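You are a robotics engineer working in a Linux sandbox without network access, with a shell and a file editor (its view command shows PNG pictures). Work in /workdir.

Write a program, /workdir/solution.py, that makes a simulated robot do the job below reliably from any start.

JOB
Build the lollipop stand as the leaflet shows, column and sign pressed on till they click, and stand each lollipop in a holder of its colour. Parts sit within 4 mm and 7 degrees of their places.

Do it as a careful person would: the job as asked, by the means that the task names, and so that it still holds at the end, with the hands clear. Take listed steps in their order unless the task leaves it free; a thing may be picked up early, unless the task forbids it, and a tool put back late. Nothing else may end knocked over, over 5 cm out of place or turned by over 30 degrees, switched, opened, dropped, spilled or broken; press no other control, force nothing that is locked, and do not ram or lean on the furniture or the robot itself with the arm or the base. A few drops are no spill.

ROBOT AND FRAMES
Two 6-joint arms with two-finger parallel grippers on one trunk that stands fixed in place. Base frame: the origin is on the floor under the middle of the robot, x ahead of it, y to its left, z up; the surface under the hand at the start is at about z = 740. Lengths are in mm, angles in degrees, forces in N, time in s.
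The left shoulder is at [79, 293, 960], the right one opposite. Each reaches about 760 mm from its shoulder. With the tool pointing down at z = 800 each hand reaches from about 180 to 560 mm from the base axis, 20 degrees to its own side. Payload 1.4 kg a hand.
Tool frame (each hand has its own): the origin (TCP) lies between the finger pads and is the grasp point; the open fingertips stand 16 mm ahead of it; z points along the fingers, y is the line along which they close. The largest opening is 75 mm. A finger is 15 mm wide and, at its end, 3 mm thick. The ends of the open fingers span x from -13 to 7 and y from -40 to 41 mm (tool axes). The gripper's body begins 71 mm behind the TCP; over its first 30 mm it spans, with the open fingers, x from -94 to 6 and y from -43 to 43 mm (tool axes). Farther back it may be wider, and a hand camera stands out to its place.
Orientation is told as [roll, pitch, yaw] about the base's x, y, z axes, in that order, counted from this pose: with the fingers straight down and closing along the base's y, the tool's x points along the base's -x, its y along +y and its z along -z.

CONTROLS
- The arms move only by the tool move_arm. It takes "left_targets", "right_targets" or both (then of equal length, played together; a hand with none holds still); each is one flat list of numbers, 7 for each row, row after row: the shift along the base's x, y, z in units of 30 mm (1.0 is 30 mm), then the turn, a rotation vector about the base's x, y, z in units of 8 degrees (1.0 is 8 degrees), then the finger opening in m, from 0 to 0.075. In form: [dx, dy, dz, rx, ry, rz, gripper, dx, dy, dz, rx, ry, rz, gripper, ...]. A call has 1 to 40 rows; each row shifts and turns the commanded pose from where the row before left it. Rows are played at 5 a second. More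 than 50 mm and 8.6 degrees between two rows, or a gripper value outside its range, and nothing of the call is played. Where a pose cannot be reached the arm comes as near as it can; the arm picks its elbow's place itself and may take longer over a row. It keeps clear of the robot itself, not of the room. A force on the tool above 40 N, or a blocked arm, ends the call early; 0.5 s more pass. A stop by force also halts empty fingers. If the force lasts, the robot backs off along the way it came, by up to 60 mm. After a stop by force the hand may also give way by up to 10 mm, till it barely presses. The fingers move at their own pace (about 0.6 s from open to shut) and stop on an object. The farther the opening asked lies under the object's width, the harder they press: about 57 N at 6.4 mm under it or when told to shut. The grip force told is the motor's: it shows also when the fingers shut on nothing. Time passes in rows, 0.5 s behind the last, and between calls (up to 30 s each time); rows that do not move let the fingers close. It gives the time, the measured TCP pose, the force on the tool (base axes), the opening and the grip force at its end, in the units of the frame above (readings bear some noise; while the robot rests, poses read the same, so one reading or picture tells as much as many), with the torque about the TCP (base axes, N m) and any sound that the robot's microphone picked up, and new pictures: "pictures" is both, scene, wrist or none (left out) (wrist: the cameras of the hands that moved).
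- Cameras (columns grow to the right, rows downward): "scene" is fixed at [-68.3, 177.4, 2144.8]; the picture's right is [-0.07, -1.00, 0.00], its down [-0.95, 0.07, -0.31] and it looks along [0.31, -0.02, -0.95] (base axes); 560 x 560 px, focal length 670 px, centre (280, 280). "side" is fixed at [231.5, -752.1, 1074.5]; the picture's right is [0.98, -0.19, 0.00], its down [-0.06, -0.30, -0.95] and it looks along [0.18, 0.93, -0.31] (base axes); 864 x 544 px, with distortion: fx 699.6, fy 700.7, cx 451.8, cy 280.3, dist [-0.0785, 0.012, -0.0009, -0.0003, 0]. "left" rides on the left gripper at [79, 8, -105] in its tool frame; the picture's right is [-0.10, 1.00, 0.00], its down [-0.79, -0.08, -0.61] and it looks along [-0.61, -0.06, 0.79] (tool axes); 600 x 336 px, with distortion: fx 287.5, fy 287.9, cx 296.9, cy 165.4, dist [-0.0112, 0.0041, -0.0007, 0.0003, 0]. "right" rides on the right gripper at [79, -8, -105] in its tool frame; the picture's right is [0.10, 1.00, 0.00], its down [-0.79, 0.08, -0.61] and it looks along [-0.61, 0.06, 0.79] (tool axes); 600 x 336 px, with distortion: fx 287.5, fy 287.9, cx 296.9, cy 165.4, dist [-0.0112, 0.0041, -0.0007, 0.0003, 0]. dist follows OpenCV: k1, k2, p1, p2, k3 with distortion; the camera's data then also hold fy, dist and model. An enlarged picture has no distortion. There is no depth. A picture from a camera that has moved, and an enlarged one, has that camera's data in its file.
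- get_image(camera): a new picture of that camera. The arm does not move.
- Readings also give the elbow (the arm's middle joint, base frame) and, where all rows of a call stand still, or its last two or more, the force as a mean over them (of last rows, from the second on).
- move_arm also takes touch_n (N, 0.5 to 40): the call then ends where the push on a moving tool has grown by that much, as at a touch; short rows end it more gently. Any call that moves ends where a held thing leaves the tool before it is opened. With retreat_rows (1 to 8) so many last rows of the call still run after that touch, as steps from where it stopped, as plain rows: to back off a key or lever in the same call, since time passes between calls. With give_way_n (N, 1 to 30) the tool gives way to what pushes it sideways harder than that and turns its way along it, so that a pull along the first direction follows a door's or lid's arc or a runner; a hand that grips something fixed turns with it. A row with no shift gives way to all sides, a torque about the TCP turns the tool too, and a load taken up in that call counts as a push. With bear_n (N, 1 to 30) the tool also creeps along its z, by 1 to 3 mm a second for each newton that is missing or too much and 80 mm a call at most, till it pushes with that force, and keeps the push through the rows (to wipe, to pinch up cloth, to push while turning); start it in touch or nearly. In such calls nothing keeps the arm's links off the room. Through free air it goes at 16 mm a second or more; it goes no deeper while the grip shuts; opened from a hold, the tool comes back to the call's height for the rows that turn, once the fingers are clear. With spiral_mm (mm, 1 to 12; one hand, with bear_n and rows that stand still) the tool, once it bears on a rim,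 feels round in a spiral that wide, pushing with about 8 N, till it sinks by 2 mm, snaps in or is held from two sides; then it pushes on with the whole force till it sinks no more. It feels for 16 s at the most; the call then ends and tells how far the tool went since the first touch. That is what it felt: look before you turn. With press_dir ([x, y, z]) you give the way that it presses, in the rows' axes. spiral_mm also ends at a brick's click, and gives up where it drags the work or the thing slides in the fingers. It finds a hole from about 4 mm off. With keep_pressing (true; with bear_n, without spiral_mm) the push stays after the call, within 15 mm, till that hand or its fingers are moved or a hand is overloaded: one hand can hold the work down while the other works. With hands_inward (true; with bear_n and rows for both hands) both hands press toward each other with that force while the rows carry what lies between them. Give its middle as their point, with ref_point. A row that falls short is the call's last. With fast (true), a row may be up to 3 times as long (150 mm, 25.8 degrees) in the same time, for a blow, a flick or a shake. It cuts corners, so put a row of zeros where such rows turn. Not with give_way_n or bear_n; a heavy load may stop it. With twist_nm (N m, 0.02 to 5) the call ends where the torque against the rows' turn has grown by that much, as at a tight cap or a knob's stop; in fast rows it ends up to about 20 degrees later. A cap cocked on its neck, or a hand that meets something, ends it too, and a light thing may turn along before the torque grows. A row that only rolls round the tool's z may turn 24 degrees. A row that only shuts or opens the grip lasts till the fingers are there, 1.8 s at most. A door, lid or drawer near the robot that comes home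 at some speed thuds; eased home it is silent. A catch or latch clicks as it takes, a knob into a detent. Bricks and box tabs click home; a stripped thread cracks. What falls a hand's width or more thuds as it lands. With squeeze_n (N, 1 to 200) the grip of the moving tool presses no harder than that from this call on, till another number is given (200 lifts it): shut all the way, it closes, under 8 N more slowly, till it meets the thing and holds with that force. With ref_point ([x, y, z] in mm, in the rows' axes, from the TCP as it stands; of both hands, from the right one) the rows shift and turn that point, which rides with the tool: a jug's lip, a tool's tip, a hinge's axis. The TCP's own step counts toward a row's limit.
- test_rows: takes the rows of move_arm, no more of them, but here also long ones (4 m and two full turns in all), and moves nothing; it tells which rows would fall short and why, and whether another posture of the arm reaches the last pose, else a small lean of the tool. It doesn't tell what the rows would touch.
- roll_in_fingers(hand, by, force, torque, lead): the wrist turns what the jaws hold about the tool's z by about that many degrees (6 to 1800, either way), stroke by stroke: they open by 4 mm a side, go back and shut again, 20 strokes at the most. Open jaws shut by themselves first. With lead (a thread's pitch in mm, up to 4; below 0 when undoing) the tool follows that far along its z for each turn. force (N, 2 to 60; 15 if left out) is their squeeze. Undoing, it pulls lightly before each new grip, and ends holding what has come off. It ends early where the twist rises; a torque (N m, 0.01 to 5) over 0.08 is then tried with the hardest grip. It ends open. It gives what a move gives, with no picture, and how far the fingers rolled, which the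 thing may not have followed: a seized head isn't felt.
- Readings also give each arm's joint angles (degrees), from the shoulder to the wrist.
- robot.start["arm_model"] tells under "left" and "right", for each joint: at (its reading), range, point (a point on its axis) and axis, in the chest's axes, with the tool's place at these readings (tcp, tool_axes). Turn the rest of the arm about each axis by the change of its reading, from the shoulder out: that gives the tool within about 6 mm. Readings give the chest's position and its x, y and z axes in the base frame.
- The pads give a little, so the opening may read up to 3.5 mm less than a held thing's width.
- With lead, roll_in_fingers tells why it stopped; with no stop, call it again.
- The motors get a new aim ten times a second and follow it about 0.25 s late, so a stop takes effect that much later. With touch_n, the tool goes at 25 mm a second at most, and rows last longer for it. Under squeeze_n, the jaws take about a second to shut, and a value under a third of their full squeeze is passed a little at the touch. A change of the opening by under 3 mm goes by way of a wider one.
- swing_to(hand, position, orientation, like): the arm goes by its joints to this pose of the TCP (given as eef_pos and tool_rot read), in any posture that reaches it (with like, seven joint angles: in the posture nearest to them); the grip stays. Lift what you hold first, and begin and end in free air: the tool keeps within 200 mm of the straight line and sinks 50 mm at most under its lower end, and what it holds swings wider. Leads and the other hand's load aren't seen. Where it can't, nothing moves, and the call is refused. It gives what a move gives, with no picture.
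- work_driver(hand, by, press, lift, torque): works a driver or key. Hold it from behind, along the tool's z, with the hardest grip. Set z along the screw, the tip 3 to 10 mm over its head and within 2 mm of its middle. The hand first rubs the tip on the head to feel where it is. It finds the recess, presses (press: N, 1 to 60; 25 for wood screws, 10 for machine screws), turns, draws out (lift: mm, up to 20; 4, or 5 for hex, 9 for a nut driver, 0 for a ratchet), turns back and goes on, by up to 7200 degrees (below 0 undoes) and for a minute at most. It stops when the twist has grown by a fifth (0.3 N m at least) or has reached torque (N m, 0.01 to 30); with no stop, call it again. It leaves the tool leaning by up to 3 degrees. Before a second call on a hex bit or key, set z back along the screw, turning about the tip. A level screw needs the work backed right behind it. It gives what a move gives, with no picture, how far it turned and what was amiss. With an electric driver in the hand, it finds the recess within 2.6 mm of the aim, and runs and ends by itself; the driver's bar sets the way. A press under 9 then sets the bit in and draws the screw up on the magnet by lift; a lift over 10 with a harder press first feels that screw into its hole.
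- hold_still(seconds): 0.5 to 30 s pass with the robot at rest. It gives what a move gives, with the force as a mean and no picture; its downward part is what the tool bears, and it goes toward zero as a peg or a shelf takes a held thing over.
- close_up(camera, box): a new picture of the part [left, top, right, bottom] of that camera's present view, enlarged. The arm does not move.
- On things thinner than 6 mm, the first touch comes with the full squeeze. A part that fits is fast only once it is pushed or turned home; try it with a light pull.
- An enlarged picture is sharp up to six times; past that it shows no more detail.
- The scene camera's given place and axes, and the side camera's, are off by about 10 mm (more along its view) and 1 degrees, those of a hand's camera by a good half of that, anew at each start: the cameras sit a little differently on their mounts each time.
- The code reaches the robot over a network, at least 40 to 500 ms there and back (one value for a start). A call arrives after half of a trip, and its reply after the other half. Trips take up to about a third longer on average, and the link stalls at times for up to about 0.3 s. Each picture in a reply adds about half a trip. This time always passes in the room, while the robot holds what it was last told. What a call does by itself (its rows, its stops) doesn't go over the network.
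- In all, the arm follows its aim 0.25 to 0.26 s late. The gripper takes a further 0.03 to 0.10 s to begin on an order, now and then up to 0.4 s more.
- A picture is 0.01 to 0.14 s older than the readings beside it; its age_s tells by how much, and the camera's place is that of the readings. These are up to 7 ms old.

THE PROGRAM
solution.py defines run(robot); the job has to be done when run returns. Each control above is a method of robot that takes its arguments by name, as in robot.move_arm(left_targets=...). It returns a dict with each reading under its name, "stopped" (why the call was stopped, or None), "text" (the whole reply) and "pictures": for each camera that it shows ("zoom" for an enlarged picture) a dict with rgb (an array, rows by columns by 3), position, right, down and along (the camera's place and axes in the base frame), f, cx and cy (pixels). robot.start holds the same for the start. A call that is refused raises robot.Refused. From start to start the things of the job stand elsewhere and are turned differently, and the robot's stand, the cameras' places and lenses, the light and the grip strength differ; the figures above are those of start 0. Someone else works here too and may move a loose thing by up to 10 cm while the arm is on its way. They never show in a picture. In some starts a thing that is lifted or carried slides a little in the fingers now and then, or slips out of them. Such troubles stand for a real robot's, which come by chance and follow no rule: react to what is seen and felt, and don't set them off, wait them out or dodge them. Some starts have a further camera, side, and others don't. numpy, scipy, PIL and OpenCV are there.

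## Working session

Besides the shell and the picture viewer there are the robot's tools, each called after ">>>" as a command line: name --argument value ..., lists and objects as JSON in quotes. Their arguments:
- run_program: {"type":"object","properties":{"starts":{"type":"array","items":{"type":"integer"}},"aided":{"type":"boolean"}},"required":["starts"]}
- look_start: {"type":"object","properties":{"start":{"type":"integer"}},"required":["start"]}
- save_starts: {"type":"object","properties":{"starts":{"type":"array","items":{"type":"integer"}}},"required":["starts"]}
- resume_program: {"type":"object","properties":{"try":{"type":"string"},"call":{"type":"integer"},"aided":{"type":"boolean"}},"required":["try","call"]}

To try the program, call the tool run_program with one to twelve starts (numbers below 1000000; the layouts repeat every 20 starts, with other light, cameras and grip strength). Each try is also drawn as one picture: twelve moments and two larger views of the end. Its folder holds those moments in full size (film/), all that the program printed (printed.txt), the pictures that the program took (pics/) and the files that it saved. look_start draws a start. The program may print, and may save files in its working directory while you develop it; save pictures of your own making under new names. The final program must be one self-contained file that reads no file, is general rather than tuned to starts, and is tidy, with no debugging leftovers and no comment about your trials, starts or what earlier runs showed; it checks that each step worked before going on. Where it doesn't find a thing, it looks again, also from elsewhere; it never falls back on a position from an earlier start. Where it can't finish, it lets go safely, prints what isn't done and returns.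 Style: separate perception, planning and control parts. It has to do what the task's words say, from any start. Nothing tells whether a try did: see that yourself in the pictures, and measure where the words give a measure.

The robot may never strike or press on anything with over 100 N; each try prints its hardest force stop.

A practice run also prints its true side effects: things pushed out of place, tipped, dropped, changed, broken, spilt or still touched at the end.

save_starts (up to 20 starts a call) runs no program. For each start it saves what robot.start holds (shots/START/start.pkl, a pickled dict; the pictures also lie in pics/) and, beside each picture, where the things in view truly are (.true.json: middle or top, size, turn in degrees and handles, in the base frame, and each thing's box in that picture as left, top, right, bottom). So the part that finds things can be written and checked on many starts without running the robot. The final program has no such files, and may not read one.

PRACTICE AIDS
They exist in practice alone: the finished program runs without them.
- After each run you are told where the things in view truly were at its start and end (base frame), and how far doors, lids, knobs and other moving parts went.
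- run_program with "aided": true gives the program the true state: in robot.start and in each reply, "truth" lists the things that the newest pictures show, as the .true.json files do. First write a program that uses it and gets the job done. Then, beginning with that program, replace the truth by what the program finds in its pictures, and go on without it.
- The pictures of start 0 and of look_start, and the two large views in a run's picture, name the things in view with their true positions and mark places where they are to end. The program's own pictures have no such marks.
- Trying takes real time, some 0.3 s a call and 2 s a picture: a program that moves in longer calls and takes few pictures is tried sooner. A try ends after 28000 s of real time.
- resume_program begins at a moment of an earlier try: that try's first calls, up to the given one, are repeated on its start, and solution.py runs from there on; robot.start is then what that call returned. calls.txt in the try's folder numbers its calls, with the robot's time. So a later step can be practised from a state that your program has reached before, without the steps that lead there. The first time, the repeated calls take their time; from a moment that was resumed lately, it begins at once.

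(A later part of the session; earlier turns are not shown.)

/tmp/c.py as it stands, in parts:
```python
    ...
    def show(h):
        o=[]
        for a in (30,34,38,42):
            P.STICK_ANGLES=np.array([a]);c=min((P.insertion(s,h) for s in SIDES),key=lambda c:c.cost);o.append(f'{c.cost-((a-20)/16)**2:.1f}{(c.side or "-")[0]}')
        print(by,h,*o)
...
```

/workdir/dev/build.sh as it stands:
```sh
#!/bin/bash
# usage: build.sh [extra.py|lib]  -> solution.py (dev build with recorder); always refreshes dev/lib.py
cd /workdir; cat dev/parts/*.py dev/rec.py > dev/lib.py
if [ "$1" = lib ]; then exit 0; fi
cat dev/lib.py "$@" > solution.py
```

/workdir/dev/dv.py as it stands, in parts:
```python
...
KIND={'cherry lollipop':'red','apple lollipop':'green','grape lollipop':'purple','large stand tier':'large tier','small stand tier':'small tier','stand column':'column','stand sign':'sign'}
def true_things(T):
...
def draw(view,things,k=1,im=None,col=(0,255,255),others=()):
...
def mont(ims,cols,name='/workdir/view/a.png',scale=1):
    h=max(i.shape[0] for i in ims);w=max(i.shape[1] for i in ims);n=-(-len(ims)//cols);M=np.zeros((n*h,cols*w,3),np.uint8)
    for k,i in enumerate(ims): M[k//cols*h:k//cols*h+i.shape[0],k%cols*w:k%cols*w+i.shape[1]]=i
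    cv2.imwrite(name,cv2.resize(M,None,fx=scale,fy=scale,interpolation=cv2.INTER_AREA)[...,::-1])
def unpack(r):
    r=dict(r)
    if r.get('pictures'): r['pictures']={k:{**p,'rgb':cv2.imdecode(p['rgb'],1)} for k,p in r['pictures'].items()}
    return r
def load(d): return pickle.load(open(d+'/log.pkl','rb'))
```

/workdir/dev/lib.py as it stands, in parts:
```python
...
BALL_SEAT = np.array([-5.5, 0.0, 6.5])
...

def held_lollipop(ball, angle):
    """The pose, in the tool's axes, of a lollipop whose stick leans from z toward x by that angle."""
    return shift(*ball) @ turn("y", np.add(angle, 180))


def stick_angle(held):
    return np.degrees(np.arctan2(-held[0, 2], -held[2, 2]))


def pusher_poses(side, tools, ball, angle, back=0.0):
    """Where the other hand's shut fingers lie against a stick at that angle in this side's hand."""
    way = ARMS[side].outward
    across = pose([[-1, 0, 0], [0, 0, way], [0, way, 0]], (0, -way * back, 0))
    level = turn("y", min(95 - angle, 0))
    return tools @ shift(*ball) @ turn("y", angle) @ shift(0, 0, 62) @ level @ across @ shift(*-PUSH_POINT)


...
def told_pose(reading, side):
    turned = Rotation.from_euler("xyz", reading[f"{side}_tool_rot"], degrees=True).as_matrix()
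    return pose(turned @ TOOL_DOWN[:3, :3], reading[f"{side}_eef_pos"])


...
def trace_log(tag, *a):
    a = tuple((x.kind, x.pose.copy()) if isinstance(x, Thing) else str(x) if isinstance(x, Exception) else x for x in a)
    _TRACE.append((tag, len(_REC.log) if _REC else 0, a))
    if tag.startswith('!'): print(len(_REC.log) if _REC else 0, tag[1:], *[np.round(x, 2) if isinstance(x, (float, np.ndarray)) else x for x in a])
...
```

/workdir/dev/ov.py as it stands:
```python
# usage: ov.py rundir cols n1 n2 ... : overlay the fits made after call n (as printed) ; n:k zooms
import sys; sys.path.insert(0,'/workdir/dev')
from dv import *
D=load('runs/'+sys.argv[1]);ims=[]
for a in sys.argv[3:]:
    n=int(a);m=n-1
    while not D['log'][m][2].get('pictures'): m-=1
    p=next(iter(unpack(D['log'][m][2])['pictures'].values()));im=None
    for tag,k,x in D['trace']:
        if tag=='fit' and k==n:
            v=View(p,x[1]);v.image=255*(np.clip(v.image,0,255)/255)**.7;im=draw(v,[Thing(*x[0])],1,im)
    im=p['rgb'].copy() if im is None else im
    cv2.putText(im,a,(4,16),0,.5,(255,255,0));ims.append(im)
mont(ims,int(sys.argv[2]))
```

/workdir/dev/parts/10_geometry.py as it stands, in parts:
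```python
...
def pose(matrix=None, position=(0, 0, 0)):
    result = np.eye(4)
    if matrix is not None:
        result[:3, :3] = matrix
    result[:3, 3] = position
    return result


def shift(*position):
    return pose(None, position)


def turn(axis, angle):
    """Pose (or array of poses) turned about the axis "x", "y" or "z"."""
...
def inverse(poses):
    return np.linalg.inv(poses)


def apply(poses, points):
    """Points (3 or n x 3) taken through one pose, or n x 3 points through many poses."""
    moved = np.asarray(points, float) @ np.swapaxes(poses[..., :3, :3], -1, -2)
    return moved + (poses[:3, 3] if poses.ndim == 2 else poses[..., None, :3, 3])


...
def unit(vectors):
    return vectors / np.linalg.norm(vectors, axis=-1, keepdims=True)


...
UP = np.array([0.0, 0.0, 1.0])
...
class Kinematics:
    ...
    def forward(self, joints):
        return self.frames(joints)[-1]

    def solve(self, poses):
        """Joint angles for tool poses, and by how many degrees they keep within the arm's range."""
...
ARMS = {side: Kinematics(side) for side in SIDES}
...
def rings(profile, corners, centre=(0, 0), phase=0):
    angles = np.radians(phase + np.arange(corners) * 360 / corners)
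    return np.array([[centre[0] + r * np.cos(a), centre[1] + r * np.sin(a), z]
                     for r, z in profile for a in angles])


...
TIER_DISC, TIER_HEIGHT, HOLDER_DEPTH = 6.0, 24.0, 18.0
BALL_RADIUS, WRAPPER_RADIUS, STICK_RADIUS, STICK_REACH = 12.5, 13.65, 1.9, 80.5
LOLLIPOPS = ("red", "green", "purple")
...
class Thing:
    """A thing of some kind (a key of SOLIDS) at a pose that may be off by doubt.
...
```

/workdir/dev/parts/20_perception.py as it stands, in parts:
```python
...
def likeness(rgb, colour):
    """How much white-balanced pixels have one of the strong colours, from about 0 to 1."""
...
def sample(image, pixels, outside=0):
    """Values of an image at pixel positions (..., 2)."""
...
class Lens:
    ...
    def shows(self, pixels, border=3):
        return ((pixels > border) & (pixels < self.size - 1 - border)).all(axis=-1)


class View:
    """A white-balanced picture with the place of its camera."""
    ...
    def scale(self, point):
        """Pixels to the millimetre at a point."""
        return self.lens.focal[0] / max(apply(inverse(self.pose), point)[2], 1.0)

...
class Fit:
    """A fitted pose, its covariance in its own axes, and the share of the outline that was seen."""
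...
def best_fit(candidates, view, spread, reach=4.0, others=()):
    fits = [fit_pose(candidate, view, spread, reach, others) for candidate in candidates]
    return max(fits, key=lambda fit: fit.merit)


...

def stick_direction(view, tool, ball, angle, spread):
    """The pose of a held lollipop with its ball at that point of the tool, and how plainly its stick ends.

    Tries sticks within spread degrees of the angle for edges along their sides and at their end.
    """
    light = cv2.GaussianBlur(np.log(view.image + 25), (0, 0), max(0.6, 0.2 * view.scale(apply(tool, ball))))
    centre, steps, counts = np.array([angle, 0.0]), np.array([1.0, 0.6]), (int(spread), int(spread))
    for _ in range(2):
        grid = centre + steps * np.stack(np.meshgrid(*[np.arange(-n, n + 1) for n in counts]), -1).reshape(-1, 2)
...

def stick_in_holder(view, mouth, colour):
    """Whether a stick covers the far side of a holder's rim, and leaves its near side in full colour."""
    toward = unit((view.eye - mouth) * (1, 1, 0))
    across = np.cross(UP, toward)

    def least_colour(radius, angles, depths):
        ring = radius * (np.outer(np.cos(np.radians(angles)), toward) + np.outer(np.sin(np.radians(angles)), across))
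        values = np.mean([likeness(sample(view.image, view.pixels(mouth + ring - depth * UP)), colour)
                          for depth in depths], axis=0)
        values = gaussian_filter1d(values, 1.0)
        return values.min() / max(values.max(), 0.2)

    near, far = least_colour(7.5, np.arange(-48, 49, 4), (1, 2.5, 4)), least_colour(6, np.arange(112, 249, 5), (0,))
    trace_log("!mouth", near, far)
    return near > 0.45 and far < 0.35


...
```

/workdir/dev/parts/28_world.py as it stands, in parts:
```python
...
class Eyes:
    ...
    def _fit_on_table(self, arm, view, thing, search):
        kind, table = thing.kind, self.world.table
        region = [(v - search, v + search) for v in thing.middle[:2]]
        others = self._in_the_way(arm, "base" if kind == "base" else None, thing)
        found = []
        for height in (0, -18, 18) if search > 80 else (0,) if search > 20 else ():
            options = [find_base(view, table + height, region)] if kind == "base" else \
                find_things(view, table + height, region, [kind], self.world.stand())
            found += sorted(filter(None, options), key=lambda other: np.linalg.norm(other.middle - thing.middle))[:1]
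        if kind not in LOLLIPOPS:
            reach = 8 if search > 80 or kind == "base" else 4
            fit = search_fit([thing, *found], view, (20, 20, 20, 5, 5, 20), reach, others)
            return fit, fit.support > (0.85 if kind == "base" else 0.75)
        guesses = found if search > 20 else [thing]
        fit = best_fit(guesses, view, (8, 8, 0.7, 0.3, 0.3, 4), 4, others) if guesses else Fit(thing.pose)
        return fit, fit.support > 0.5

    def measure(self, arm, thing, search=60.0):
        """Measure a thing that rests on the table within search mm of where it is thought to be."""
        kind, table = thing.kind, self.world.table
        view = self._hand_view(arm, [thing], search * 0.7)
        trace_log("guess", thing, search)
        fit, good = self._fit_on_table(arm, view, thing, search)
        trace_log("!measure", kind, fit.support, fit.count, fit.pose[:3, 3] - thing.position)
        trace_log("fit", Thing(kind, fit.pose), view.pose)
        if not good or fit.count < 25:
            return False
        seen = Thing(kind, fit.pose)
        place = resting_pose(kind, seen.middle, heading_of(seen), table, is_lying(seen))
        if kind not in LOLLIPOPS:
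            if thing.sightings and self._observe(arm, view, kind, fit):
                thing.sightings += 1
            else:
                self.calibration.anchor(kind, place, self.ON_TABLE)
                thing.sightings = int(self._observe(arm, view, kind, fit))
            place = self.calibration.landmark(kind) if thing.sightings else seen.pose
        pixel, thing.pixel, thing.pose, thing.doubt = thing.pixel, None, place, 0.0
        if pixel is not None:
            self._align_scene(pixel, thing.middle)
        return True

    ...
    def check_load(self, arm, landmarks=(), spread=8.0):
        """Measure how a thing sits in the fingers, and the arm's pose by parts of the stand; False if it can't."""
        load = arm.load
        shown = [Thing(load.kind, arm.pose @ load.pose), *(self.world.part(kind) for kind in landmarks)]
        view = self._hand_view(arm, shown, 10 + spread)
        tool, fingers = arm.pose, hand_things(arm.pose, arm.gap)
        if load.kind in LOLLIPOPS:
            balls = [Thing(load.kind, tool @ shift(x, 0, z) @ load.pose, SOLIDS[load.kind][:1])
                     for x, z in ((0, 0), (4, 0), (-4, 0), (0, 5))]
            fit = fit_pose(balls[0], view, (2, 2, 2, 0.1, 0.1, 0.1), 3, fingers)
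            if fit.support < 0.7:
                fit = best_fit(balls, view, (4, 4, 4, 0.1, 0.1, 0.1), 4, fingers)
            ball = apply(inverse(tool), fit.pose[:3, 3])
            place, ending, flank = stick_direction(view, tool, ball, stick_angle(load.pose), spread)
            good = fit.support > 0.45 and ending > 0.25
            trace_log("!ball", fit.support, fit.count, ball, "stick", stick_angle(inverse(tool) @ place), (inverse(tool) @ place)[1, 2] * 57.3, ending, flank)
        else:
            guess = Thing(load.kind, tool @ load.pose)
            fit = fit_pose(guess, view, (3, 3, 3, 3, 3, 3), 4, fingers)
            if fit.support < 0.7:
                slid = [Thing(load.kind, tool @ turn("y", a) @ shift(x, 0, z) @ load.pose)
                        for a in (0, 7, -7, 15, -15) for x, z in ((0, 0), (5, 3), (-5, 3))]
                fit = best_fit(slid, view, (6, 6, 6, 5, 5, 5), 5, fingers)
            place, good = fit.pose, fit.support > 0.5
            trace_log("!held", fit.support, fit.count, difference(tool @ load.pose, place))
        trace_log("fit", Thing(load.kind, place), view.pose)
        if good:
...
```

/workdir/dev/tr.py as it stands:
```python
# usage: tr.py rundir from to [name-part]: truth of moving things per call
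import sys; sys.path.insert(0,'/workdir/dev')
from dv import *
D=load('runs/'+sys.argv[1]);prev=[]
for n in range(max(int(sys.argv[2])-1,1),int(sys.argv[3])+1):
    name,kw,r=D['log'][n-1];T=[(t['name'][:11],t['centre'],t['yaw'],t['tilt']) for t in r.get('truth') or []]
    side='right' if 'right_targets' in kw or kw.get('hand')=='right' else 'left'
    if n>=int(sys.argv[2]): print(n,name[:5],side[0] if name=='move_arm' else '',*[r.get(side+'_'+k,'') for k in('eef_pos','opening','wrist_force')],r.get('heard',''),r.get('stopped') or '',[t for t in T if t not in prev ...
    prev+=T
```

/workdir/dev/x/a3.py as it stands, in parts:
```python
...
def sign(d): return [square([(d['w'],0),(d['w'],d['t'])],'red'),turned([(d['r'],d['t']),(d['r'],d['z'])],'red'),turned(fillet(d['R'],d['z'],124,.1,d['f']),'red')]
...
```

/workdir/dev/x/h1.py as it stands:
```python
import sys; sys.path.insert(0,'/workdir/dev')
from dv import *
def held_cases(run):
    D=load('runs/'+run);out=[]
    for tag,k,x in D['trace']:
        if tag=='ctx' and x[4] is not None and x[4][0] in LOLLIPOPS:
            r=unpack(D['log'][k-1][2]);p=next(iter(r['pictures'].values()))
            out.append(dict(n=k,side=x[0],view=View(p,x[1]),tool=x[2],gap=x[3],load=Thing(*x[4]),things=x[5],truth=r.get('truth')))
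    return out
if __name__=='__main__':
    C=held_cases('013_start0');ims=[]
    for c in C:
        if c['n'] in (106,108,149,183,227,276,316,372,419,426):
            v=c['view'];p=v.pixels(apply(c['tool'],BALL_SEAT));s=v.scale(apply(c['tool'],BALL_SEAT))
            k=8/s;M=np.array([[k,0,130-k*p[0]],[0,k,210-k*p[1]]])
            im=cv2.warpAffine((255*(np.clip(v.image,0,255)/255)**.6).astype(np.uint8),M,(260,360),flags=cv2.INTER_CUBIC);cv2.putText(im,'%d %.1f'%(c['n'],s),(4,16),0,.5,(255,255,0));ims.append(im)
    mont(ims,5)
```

View /workdir/view/a.png

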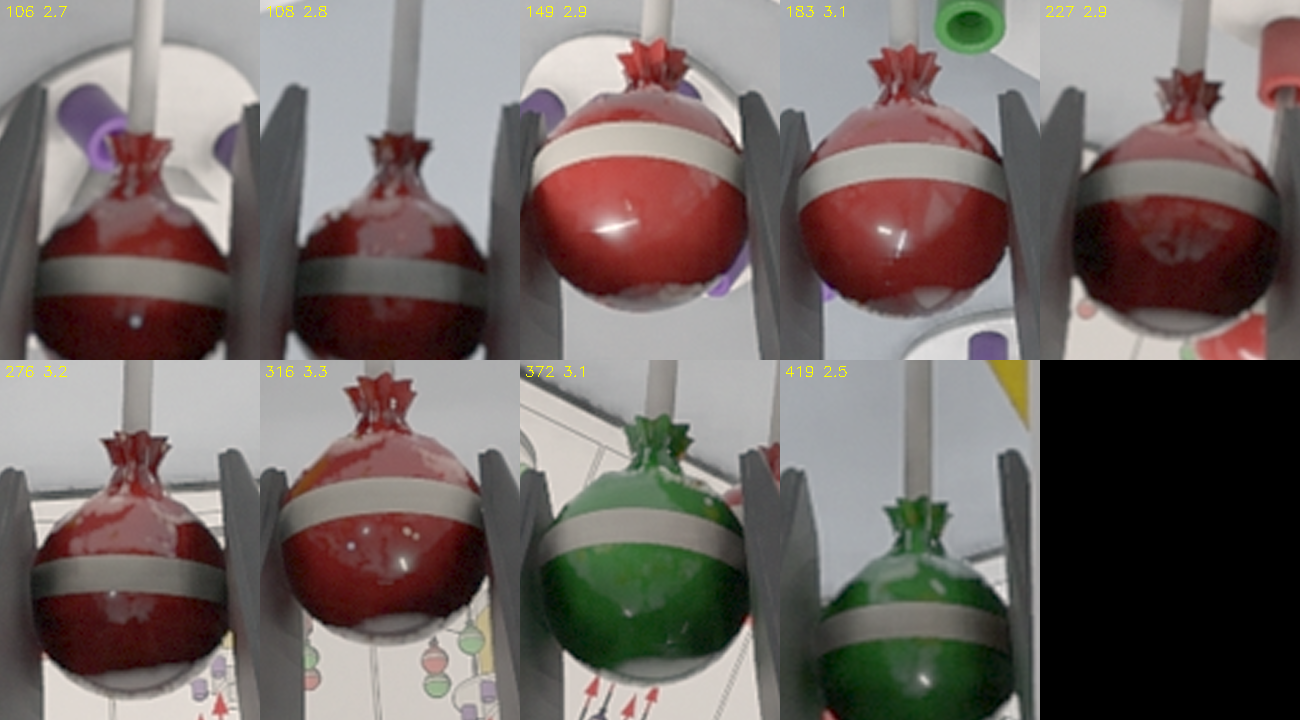

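```bash
cd /workdir; cat > dev/x/h2.py <<'EOF'
import sys; sys.path.insert(0,'/workdir/dev')
from dv import *
D=load('runs/'+sys.argv[1])
ctx=[(k,x) for tag,k,x in D['trace'] if tag=='ctx']
def ball_rel(n,side):
    name,kw,r=D['log'][n-1]
    k,x=min(((k,x) for k,x in ctx if x[0]==side),key=lambda e:abs(e[0]-n))
    m=k-1
    while side+'_eef_pos' not in D['log'][m][2]: m-=1
    err=ARMS[side].solve(x[2])[0]-ARMS[side].solve(told_pose(D['log'][m][2],side))[0]
    tool=ARMS[side].forward(ARMS[side].solve(told_pose(r,side))[0]+err)
    best=None
    for t in r.get('truth') or []:
        if 'lolli' not in t['name']: continue
        c=np.array(t['centre']);a=np.radians(t['tilt'])
        if best is None or np.linalg.norm(c-tool[:3,3])<best[0]:
            h=np.radians(t['yaw']+90);ax=np.array([np.sin(a)*np.cos(h),np.sin(a)*np.sin(h),np.cos(a)])
            best=(np.linalg.norm(c-tool[:3,3]),apply(inverse(tool),c),t['tilt'],t['yaw'],np.degrees(np.arctan2(*(tool[:3,:3].T@-ax)[[0,2]])),apply(inverse(tool),c+34*ax))
    return best
for a in sys.argv[2:]:
    lo,hi,s=a.split(':');side={'l':'left','r':'right'}[s]
    for n in range(int(lo),int(hi)+1):
        name,kw,r=D['log'][n-1]
        if side+'_eef_pos' in r:
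            b=ball_rel(n,side)
            if b and b[0]<70: print(n,[k[0] for k in kw if 'targ' in k],r[side+'_opening'],'centre',b[1].round(1),'tilt',b[2],b[3],'ang %.0f'%b[4],'ball',b[5].round(1))
    print()
EOF
python dev/x/h2.py 013_start0 96:109:r 139:152:l 305:317:l
```

```text
96 ['r'] 45.0 centre [23.  -4.2 10.8] tilt 82 -91.0 ang 87 ball [-11.   -4.7   8.9]
97 ['r'] 24.1 centre [21.4 -3.3  9.4] tilt 82 -91.0 ang 87 ball [-12.5  -3.8   7.4]
98 ['r'] 24.1 centre [21.1 -2.8  9.8] tilt 82 -91.0 ang 87 ball [-12.8  -3.4   7.8]
99 ['r'] 24.1 centre [19.4 -2.8  9.7] tilt 87 -71.0 ang 87 ball [-14.5  -2.3   7.7]
100 ['l'] 24.1 centre [19.5 -2.7  9.7] tilt 87 -71.0 ang 87 ball [-14.4  -2.2   7.7]
101 ['l'] 24.1 centre [19.7 -1.4  8. ] tilt 87 -71.0 ang 86 ball [-14.2  -0.8   5.9]
102 ['l'] 24.0 centre [ 6.7 -1.7 29.3] tilt 48 -70.0 ang 52 ball [-18.6   9.7   9.7]
103 ['l'] 24.0 centre [ 5.8 -1.5 30.4] tilt 47 -70.0 ang 51 ball [-19.1  10.1  10.4]
104 ['l'] 24.0 centre [ 6.4 -1.5 30.6] tilt 47 -70.0 ang 51 ball [-18.3  10.3  10.5]
105 ['l'] 24.0 centre [ 6.1 -2.3 30.1] tilt 47 -70.0 ang 51 ball [-18.7   9.4  10. ]
107 ['r'] 24.0 centre [10.  -2.6 32.4] tilt 11 -21.0 ang 39 ball [-11.6  -1.    6.1]
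109 ['r'] 24.0 centre [ 6.3 -4.2 30.6] tilt 10 -21.0 ang 38 ball [-14.6  -2.4   3.8]

139 ['l'] 45.6 centre [27.  -2.  12.5] tilt 82 -118.0 ang 82 ball [-6.7 -2.9  7.8]
140 ['l'] 24.6 centre [27.   0.4 11.6] tilt 82 -118.0 ang 82 ball [-6.6 -0.6  6.9]
141 ['l'] 24.6 centre [27.  -1.3 11.6] tilt 82 -118.0 ang 82 ball [-6.6 -2.1  6.8]
142 ['l'] 24.6 centre [26.9 -2.4 13.1] tilt 83 -112.0 ang 84 ball [-6.8 -5.5  9.8]
143 ['r'] 24.6 centre [27.3 -2.  13.5] tilt 83 -112.0 ang 85 ball [-6.4 -5.1 10.3]
144 ['r'] 24.6 centre [27.6 -2.5 12.8] tilt 83 -112.0 ang 85 ball [-6.2 -5.6  9.6]
145 ['r'] 24.6 centre [11.9  0.7 36.8] tilt 36 -115.0 ang 42 ball [ -8.6 -14.6  14.4]
146 ['r'] 24.6 centre [ 9.8  1.1 37.8] tilt 33 -115.0 ang 39 ball [ -9.2 -14.5  14.4]
147 ['r'] 24.6 centre [10.2  1.  37.9] tilt 33 -115.0 ang 38 ball [ -8.2 -14.8  14.2]
148 ['r'] 24.6 centre [10.3  0.8 38. ] tilt 33 -115.0 ang 38 ball [ -8.2 -15.1  14.2]
150 ['l'] 24.6 centre [10.  -3.9 36.4] tilt 1 -112.0 ang 24 ball [-3.8 -6.9  5.5]
152 ['l'] 24.6 centre [ 9.7 -3.8 36.7] tilt 2 -112.0 ang 24 ball [-4.2 -6.8  5.8]

305 ['l'] 45.2 centre [24.7 -4.7 11.2] tilt 82 -99.0 ang 87 ball [-9.2 -5.4  9.6]
306 ['l'] 24.5 centre [25.  -4.7 12.6] tilt 82 -99.0 ang 88 ball [-8.9 -5.4 11.2]
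307 ['l'] 24.5 centre [25.1 -4.  12.2] tilt 83 -99.0 ang 88 ball [-8.9 -4.7 11. ]
308 ['l'] 24.5 centre [27.   0.1 12.8] tilt 88 -111.0 ang 89 ball [-7.  -1.2 12. ]
309 ['r'] 24.5 centre [27.2  0.2 12.8] tilt 88 -111.0 ang 89 ball [-6.7 -1.  12. ]
310 ['r'] 24.5 centre [14.2 -0.3 37.6] tilt 43 -112.0 ang 50 ball [ -9.9 -13.   17.3]
311 ['r'] 24.5 centre [12.2 -0.6 39. ] tilt 41 -112.0 ang 48 ball [-11.2 -13.7  18. ]
312 ['r'] 24.5 centre [13.3 -0.1 38.3] tilt 43 -111.0 ang 48 ball [-10.2 -12.8  17.2]
313 ['r'] 24.5 centre [13.2 -0.2 38.2] tilt 43 -111.0 ang 48 ball [-10.3 -12.9  17.1]
315 ['l'] 24.5 centre [14.6 -6.9 37.3] tilt 11 -91.0 ang 34 ball [-4.2 -8.2  9. ]
317 ['l'] 24.5 centre [13.3 -4.1 38.8] tilt 3 -90.0 ang 33 ball [-5.3 -3.9 10.3]
```

```bash
cd /workdir; grep -E "measure (red|green)" runs/013_start0/printed.txt | cut -c1-100; python dev/ov.py 013_start0 2 92 94 135 137 254 256 
```

```text
92 measure red 0.61 41 [-16.69  10.01   1.55]
94 measure red 0.77 95 [ 1.53  0.89 -0.15]
134 measure red 0.89 82 [ 4.04 -2.02 -0.12]
136 measure red 0.9 106 [ 1.37  0.62 -0.21]
166 measure red 0.88 73 [-0.67  2.21 -0.42]
168 measure red 0.83 97 [-1.07  1.19 -0.22]
211 measure red 0.85 75 [ 0.83  5.11 -0.68]
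213 measure red 0.8 96 [ 0.06 -0.85 -0.17]
252 measure red 0.68 52 [-7.3  -7.55 -0.97]
254 measure red 0.8 103 [2.91 4.82 0.49]
298 measure red 0.86 74 [-1.09 -0.38 -0.12]
300 measure red 0.89 109 [ 1.56  1.56 -0.23]
340 measure green 0.86 75 [-1.12 -0.3  -0.09]
342 measure green 0.78 90 [-1.1  -0.34 -0.14]
357 measure green 0.88 75 [-1.66 -1.59 -0.1 ]
359 measure green 0.82 97 [ 0.11  0.67 -0.17]
398 measure green 0.65 50 [-4.81  6.03 -0.07]
400 measure green 0.73 82 [-1.35  3.4  -0.12]
```

View /workdir/view/a.png

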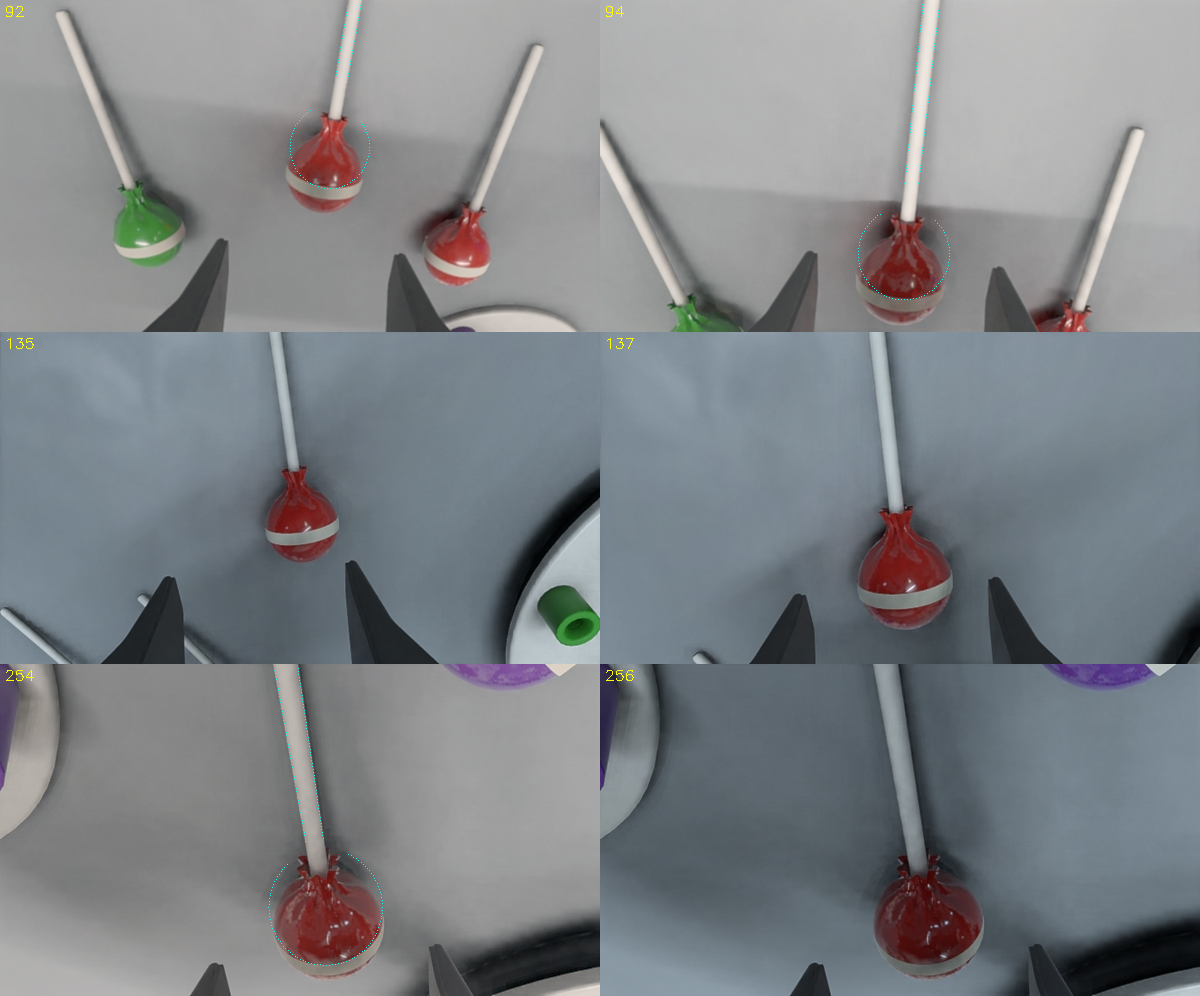

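```bash
cd /workdir; python - <<'EOF'
import re
p='dev/parts/20_perception.py';s=open(p).read()
a=s.index('def stick_direction');b=s.index('def stick_in_holder')
new='''def band_fit(view, lollipop, way, reach):
    """A lollipop's pose, shifted along a way till its white band lies on the picture's, and how plainly that shows."""
    ring = rings([(1, 0)], 72)
    facing = ring @ apply(inverse(lollipop.pose), view.eye)
    ring = ring[facing > 0.68 * facing.max()]
    heights = np.array([-1, -1, 1, 1]) * BAND_HALF_WIDTH + np.array([-1, 1, 1, -1]) * 0.8
    points = ring * np.sqrt(WRAPPER_RADIUS ** 2 - heights ** 2)[:, None, None] + heights[:, None, None] * UP
    shifts = np.arange(-reach, reach, 0.1)
    pixels = view.pixels(apply(lollipop.pose, points) + shifts[:, None, None, None] * way)
    colours = likeness(sample(view.image, pixels), lollipop.kind)
    steps = np.clip(colours[:, ::2] - colours[:, 1::2], -0.2, 0.5).mean(axis=2)
    scores = gaussian_filter1d(steps.mean(axis=1) + steps.min(axis=1), 3) / 2
    return shift(*shifts[scores.argmax()] * way) @ lollipop.pose, scores.max()


def stick_fit(view, tool, held, spread):
    """A held lollipop's pose with its stick turned onto the picture's, and how plainly the stick ends.

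    Tries sticks within spread degrees of the one held for edges along their sides and at their end.
    """
    light = cv2.GaussianBlur(np.log(view.image + 25), (0, 0), max(0.6, 0.2 * view.scale(tool[:3, 3])))
    start = np.array([stick_angle(held), np.degrees(np.arcsin(-held[1, 2]))])
    centre, steps, counts = start, np.array([1.0, 0.5]), (int(spread), int(1.6 * spread))
    for _ in range(2):
        grid = centre + steps * np.stack(np.meshgrid(*[np.arange(-n, n + 1) for n in counts]), -1).reshape(-1, 2)
        poses = tool @ held_lollipop(held[:3, 3], grid[:, 0]) @ turn("x", grid[:, 1])
        way = -poses[:, None, :3, 2]
        tips = poses[:, None, :3, 3] + STICK_REACH * way
        sideways = unit(np.cross(way, tips - view.eye))
        rim = unit(np.cross(sideways, way))

        def step(first, second):
            values = sample(light, np.clip(view.pixels(np.array([first, second])), 0, view.lens.size - 1))
            return np.sqrt(np.linalg.norm(values[0] - values[1], axis=-1).clip(0, 0.6))

        def flanks(distances):
            axis = tips + np.array(distances)[:, None] * way
            sides = np.array([step(axis + k * (STICK_RADIUS - 0.6) * sideways,
                                   axis + k * (STICK_RADIUS + 0.6) * sideways) for k in (1, -1)])
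            return (sides.mean(axis=0) + sides.min(axis=0)).mean(axis=1) / 2

        slant = np.radians([-50, -25, 0, 25, 50])[:, None]
        outward = np.cos(slant) * rim * np.sign((rim * (view.eye - tips)).sum(-1))[..., None] + np.sin(slant) * sideways
        end = tips + (STICK_RADIUS - 0.3) * outward - 0.4 * way
        ending = step(end - 1.3 * way, end + 1.3 * way).mean(axis=1)
        ending += flanks([-1.5, -3, -4.5, -6]) - flanks([4, 5.5, 7, 8.5])
        ending *= view.lens.shows(view.pixels(tips[:, 0] + 4 * way[:, 0]), 1)
        scores = 3 * flanks(np.arange(-52, -6, 3)) + ending - 0.1 * ((grid[:, 0] - start[0]) / spread) ** 2
        best = scores.argmax()
        centre, steps, counts = grid[best], steps / 4, (5, 4)
    trace_log("stick", scores[best] - ending[best])
    return poses[best], ending[best]


def held_lollipop_fit(view, tool, load, spread):
    """The pose of a lollipop in the fingers, from its band and its stick; None if they don't show."""
    place = tool @ load.pose
    way = unit(np.cross(tool[:3, 1], place[:3, 3] - view.eye))
    for reach, angles in ((9, spread), (3, 4), (2, 2)):
        place, band = band_fit(view, Thing(load.kind, place), way, reach)
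        place, ending = stick_fit(view, tool, inverse(tool) @ place, angles)
    held = inverse(tool) @ place
    trace_log("!ball", held[:3, 3], "stick", stick_angle(held), held[1, 2] * 57.3, band, ending)
    return place if band > 0.08 and ending > 0.25 else None


'''
s=s[:a]+new+s[b:];open(p,'w').write(s)
p='dev/parts/10_geometry.py';s=open(p).read()
s=s.replace("BALL_RADIUS, WRAPPER_RADIUS, STICK_RADIUS, STICK_REACH = 12.5, 13.65, 1.9, 80.5","BALL_RADIUS, WRAPPER_RADIUS, BAND_HALF_WIDTH = 12.5, 13.65, 2.2\nSTICK_RADIUS, STICK_REACH = 1.9, 80.5")
s+='''

def held_lollipop(ball, angle):
    """The pose, in the tool's axes, of a lollipop whose stick leans from z toward x by that angle."""
    return shift(*ball) @ turn("y", np.add(angle, 180))


def stick_angle(held):
    return np.degrees(np.arctan2(-held[0, 2], -held[2, 2]))
'''
open(p,'w').write(s)
p='dev/parts/30_planning.py';s=open(p).read()
a=s.index('def held_lollipop');b=s.index('def pusher_poses');s=s[:a]+s[b:];open(p,'w').write(s)
EOF
dev/build.sh lib; cat > dev/x/h3.py <<'EOF'
import sys; sys.path.insert(0,'/workdir/dev/x')
from h1 import *
import lib
C=held_cases(sys.argv[1]);ims=[];last=-99;show=[int(a) for a in sys.argv[2:]]
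for c in C:
    v,tool=c['view'],c['tool']
    if c['n']-last>12: load=Thing(c['load'].kind,held_lollipop(BALL_SEAT,stick_angle(c['load'].pose)));print();sp=14
    last=c['n'];print(c['n'],end=' ')
    place=held_lollipop_fit(v,tool,load,sp);sp=8
    if place is not None: load.pose=inverse(tool)@place
    if c['n'] in show:
        v.image=255*(np.clip(v.image,0,255)/255)**.6;im=draw(v,[Thing(load.kind,tool@load.pose)],2)
        for h in (-1,1):
            for p in v.pixels(apply(tool@load.pose,rings([(13.47,h*BAND_HALF_WIDTH)],60))): im[int(p[1]*2+1)%672,int(p[0]*2+1)]=(255,255,0)
        x=int(v.pixels(tool[:3,3])[0]*2);im=im[:,max(x-120,0):x+120].copy();cv2.putText(im,str(c['n']),(4,16),0,.5,(255,255,0));ims.append(im)
if ims: mont(ims,6)
EOF
python dev/x/h3.py 013_start0 106 149 227 276 316 372 | cut -c1-90 | awk '{printf "%s%s", $0, (NR%2?"  |  ":"\n")}' | sed 's/0 ball//g'
```

```text
  |  106  [-8.99  0.    3.82] stick 27.99 -0.63 0.064250425 0.8194049
108  [-6.53  0.    5.71] stick 25.99 -0.63 0.0412161 1.1344775  |  110  [-6.93 -0.    5.41] stick 26.24 -0.75 0.038202964 1.0002115
112  [-6.85 -0.    5.47] stick 25.99 -0.75 0.045223 1.1235517  |  114  [-6.77  0.    5.53] stick 25.99 -0.88 0.058527388 1.0210433
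116  [-6.93 -0.    5.41] stick 25.74 -1.0 0.054729775 1.0269129  |  118  [-6.93  0.    5.41] stick 24.99 -0.75 0.056388274 0.999313
120  [-7.09 -0.    5.29] stick 25.74 -0.75 0.04661418 1.0884005  |  
149  [-4.28 -0.    7.38] stick 23.69 -4.37 0.3716127 0.82679796  |  151  [-4.12 -0.    7.49] stick 24.94 -4.74 0.36651877 1.013187
153  [-4.04 -0.    7.55] stick 24.94 -4.74 0.3762512 1.2693272  |  158  [-4.77 -0.    7.03] stick 19.69 -3.87 0.3177707 1.2710229
  |  181  [-5.42 -0.    6.56] stick 28.9 -0.63 0.43855023 0.6968566
183  [-5.34 -0.    6.62] stick 29.4 -0.88 0.4166376 1.1555088  |  185  [-5.26 -0.    6.68] stick 28.9 -0.75 0.41679803 1.1320281
187  [-5.09 -0.    6.79] stick 29.9 -0.88 0.42339775 1.1405789  |  196  [-4.93 -0.    6.91] stick 37.9 -0.5 0.43388093 1.1126785
198  [-5.42 -0.    6.56] stick 35.4 -0.13 0.41516826 1.1956123  |  203  [-6.64 -0.    5.68] stick 27.15 0.63 0.38368374 1.3080978
  |  225  [-7.33  0.    5.11] stick 25.12 -2.62 0.3775254 0.8348524
227  [-7.41  0.    5.05] stick 24.87 -2.5 0.31918183 1.1104925  |  229  [-7.25  0.    5.17] stick 26.12 -2.62 0.325693 1.1423311
231  [-7.33  0.    5.11] stick 25.87 -2.62 0.3342175 1.1172922  |  233  [-7.41  0.    5.05] stick 25.12 -2.5 0.33220547 1.1260029
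235  [-7.41  0.    5.05] stick 26.12 -2.5 0.33865777 1.1247605  |  237  [-7.57  0.    4.93] stick 25.37 -2.5 0.33269808 1.1485157
239  [-7.73  0.    4.8 ] stick 24.87 -2.62 0.33718795 1.0778242  |  244  [-8.28  0.    4.37] stick 20.62 -2.62 0.3085115 1.326175
  |  266  [-8.91  0.    4.04] stick 27.78 -3.87 0.46387056 1.2421136
268  [-8.75  0.    4.16] stick 29.03 -3.87 0.42932853 1.14565  |  270  [-8.99  0.    3.98] stick 27.53 -3.75 0.42481315 1.1830852
276  [-8.75  0.    4.17] stick 37.78 -4.25 0.43978095 1.3396163  |  278  [-8.67  0.    4.23] stick 38.53 -4.37 0.44142687 1.3151245
280  [-8.91  0.    4.04] stick 37.28 -4.12 0.39632738 1.1701887  |  282  [-8.75  0.    4.17] stick 37.53 -4.37 0.40231544 1.0819299
284  [-8.67  0.    4.23] stick 38.28 -4.12 0.40030256 0.9771718  |  
314  [-3.31 -0.    8.08] stick 26.19 0.75 0.4043003 0.39317632  |  316  [-2.49 -0.    8.65] stick 32.44 0.25 0.4042788 0.95390606
318  [-2.32 -0.    8.76] stick 33.94 0.25 0.3950328 1.1625764  |  320  [-2.32 -0.    8.76] stick 33.19 0.25 0.3946824 1.139002
322  [-2.4 -0.   8.7] stick 32.94 0.25 0.39654574 1.1067687  |  324  [-2.4 -0.   8.7] stick 32.94 0.25 0.39317083 1.183571
326  [-2.4 -0.   8.7] stick 32.94 0.25 0.39348465 1.144125  |  328  [-2.32 -0.    8.76] stick 33.69 0.13 0.3958545 1.168297
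332  [-3.07 -0.    8.26] stick 28.44 0.63 0.37504363 1.2989886  |  
370  [-6.31 -0.    5.92] stick 26.53 -4.87 0.4188017 0.8876242  |  372  [-6.07 -0.    6.09] stick 27.78 -5.24 0.3866822 1.1825726
374  [-6.07 -0.    6.09] stick 27.78 -4.99 0.38372412 1.083119  |  376  [-6.31 -0.    5.92] stick 26.53 -4.99 0.3769054 1.136709
378  [-6.15 -0.    6.03] stick 27.78 -5.12 0.3775836 1.1731128  |  380  [-6.31 -0.    5.92] stick 26.53 -4.99 0.38002717 1.2048047
382  [-6.23 -0.    5.98] stick 26.78 -5.12 0.37761664 1.2644175  |  384  [-6.23 -0.    5.98] stick 26.53 -4.99 0.37749577 1.2212516
  |  410  [-11.1   -0.     2.46] stick 21.52 -1.87 0.07812857 1.0325531
412  [-9.64  0.    3.52] stick 21.02 -2.0 0.07764126 0.8379754  |  414  [-9.8 -0.   3.4] stick 20.02 -1.87 0.07119445 0.9621332
419  [-11.99   0.     1.82] stick 14.52 -1.13 0.07690671 0.8390486  |  421  [-9.8  0.   3.4] stick 23.02 -2.12 0.06711832 1.1211628
423  [-9.72 -0.    3.46] stick 23.02 -2.12 0.06809009 1.170584  |  430  [-8.5   0.    4.33] stick 24.77 -2.75 0.062179394 1.2762258
432  [-8.74  0.    4.16] stick 22.52 -2.25 0.050765608 1.2676897  |  434  [-8.74  0.    4.16] stick 24.02 -2.62 0.0477307 1.2242911
```

View /workdir/view/a.png

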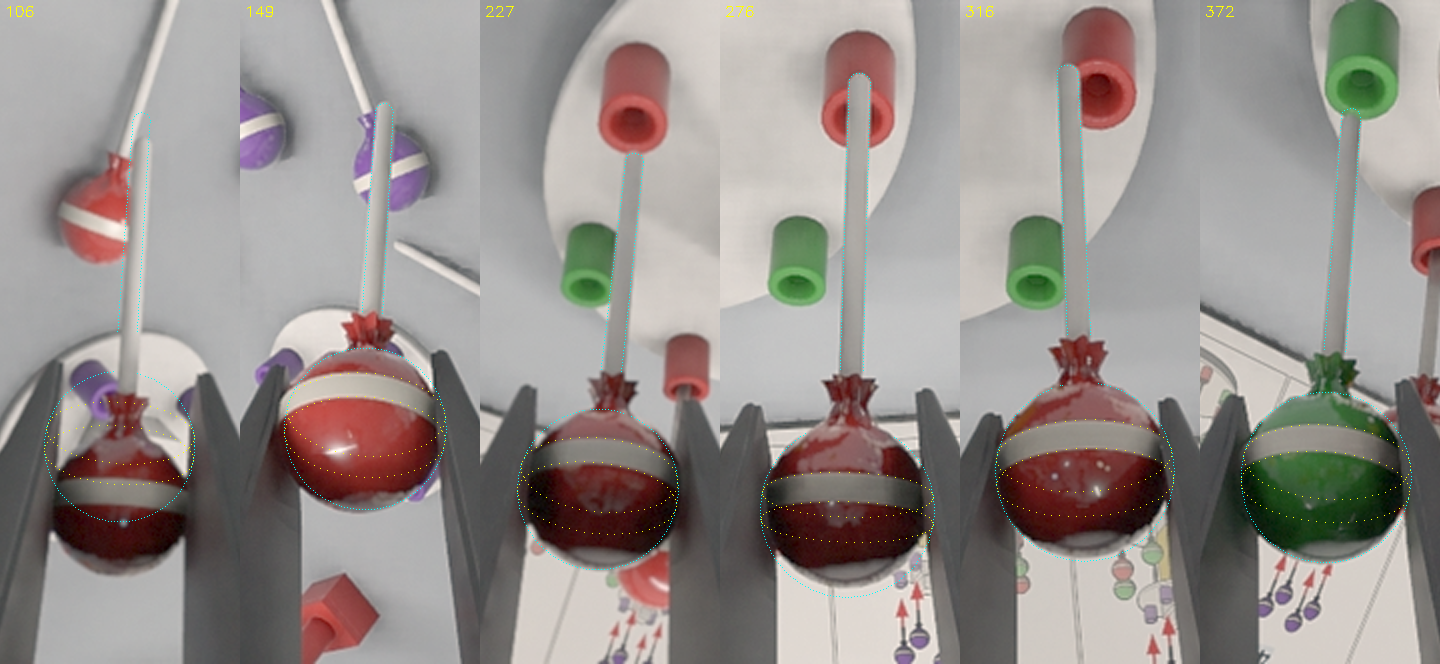

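```bash
cd /workdir; python - <<'EOF'
p='dev/parts/20_perception.py';s=open(p).read()
s=s.replace("for reach, angles in ((9, spread), (3, 4), (2, 2)):","for reach, angles in ((14, spread), (4, 5), (2, 2)):").replace("band > 0.08 and","band > 0.12 and")
open(p,'w').write(s)
p='dev/parts/28_world.py';s=open(p).read()
old=s[s.index("        fit = best_fit(guesses, view, (8, 8, 0.7"):s.index("    def measure(")]
new='''        fit = best_fit(guesses, view, (8, 8, 0.7, 0.3, 0.3, 4), 4, others) if guesses else Fit(thing.pose)
        fit.pose, band = band_fit(view, Thing(kind, fit.pose), unit(fit.pose[:3, 2] * (1, 1, 0)), 14)
        trace_log("!band", band)
        return fit, fit.support > 0.5 and band > 0.1

'''
s=s.replace(old,new)
old=s[s.index("            balls = [Thing(load.kind, tool @ shift(x, 0, z)"):s.index("        else:\n            guess = Thing(load.kind, tool @ load.pose)")]
s=s.replace(old,'''            place, good = held_lollipop_fit(view, tool, load, spread)
''')
open(p,'w').write(s)
p='dev/parts/20_perception.py';s=open(p).read()
s=s.replace("    return place if band > 0.12 and ending > 0.25 else None","    return place, band > 0.12 and ending > 0.25").replace("from its band and its stick; None if they don't show.","from its band and its stick, and whether both show.")
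open(p,'w').write(s)
EOF
dev/build.sh lib; cat > dev/x/h4.py <<'EOF'
import sys; sys.path.insert(0,'/workdir/dev')
from dv import *
for run in sys.argv[1:]:
  D=load('runs/'+run);G={k for tag,k,x in D['trace'] if tag=='guess'}
  for tag,k,x in D['trace']:
    if tag=='fit' and k in G and x[0][0] in LOLLIPOPS:
        r=unpack(D['log'][k-1][2]);v=View(next(iter(r['pictures'].values())),x[1]);t=Thing(*x[0])
        p,b=band_fit(v,t,unit(t.pose[:3,2]*(1,1,0)),14)
        T=min((u for u in true_things([q for q in r['truth'] if q['name'] in KIND]) if u.kind==t.kind),key=lambda u:np.linalg.norm(u.position-t.position))
        print(k,t.kind,'shift %.1f band %.2f'%((p[:3,3]-t.position)@t.pose[:3,2],b),'vs truth',(p[:3,3]-T.position).round(1))
EOF
python dev/x/h4.py 013_start0 013_start6; grep -v observe runs/013_start6/printed.txt | cut -c1-150 | awk '$1>=85 && $1<=100'; python dev/tr.py 013_start6 94 97 | cut -c1-200
```

```text
92 red shift 11.0 band 0.43 vs truth [4.2 4.5 1.5]
94 red shift 10.4 band 0.34 vs truth [5.2 5.4 1.5]
134 red shift 0.3 band 0.45 vs truth [-1.5  1.7  1.4]
136 red shift -0.0 band 0.46 vs truth [-0.3  2.4  1.3]
166 red shift 0.6 band 0.46 vs truth [-9.   3.8  1.1]
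168 red shift 0.9 band 0.43 vs truth [-9.7  5.1  0.9]
211 red shift 0.7 band 0.42 vs truth [4.6 4.3 0.8]
213 red shift 1.4 band 0.37 vs truth [5.4 3.5 0.7]
252 red shift 10.9 band 0.47 vs truth [-0.   2.7  0.5]
254 red shift 8.1 band 0.22 vs truth [1.2 5.3 1.1]
298 red shift 0.5 band 0.46 vs truth [-4.9  4.8  0.4]
300 red shift 0.1 band 0.39 vs truth [-3.7  6.4  0.3]
340 green shift 0.2 band 0.42 vs truth [-3.8  0.6  0.5]
342 green shift 0.7 band 0.43 vs truth [-4.4  0.3  0.4]
357 green shift 0.6 band 0.44 vs truth [-2.3  0.9  0.5]
359 green shift 1.2 band 0.39 vs truth [-1.7  1.8  0.4]
398 green shift 7.7 band 0.42 vs truth [-0.8  1.8  0.4]
400 green shift 10.9 band 0.44 vs truth [-0.4  2.5  0.4]
90 red shift 0.5 band 0.47 vs truth [-6.4  2.5  1.8]
92 red shift 0.2 band 0.49 vs truth [-5.2  2.1  1.8]
85 stand column 0.94 191
85 seated ['column'] [ 0.75  0.23  0.21  0.09  0.27 -0.5 ]
87 ==== next red [ 229.04 -121.74  752.5 ] ('large tier', 2) {'left': np.float64(0.3904061781940874), 'right': np.float64(0.31740540359824093)}
90 measure red 0.89 83 [0.01 8.36 1.77]
92 measure red 0.9 114 [ 1.51 -0.3  -0.1 ]
95 settle [1.73 0.97]
96 closed 25.2 [-6.19 -0.08  6.23  1.  ]
97 SETBACK there is no clear way for the arm
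97 SETBACK there is no clear way for the arm
97 SETBACK there is no clear way for the arm
94 move_ r [229.6, -123.6, 764.2] 45.1 [0.6, 0.6, 2.8]   []
95 move_ r [229.2, -122.9, 763.1] 45.1 [-3.7, -3.7, 4.0]   []
96 move_ r [229.2, -122.6, 763.1] 25.2 [-2.4, -2.6, 0.9]   [('cherry loll', [208.0, -134.0, 749.0], -59.0, 83)]
97 move_ r [231.3, -122.2, 801.2] 25.2 [0.5, -0.2, -2.0]   [('cherry loll', [209.0, -133.0, 786.0], -59.0, 82)]
```

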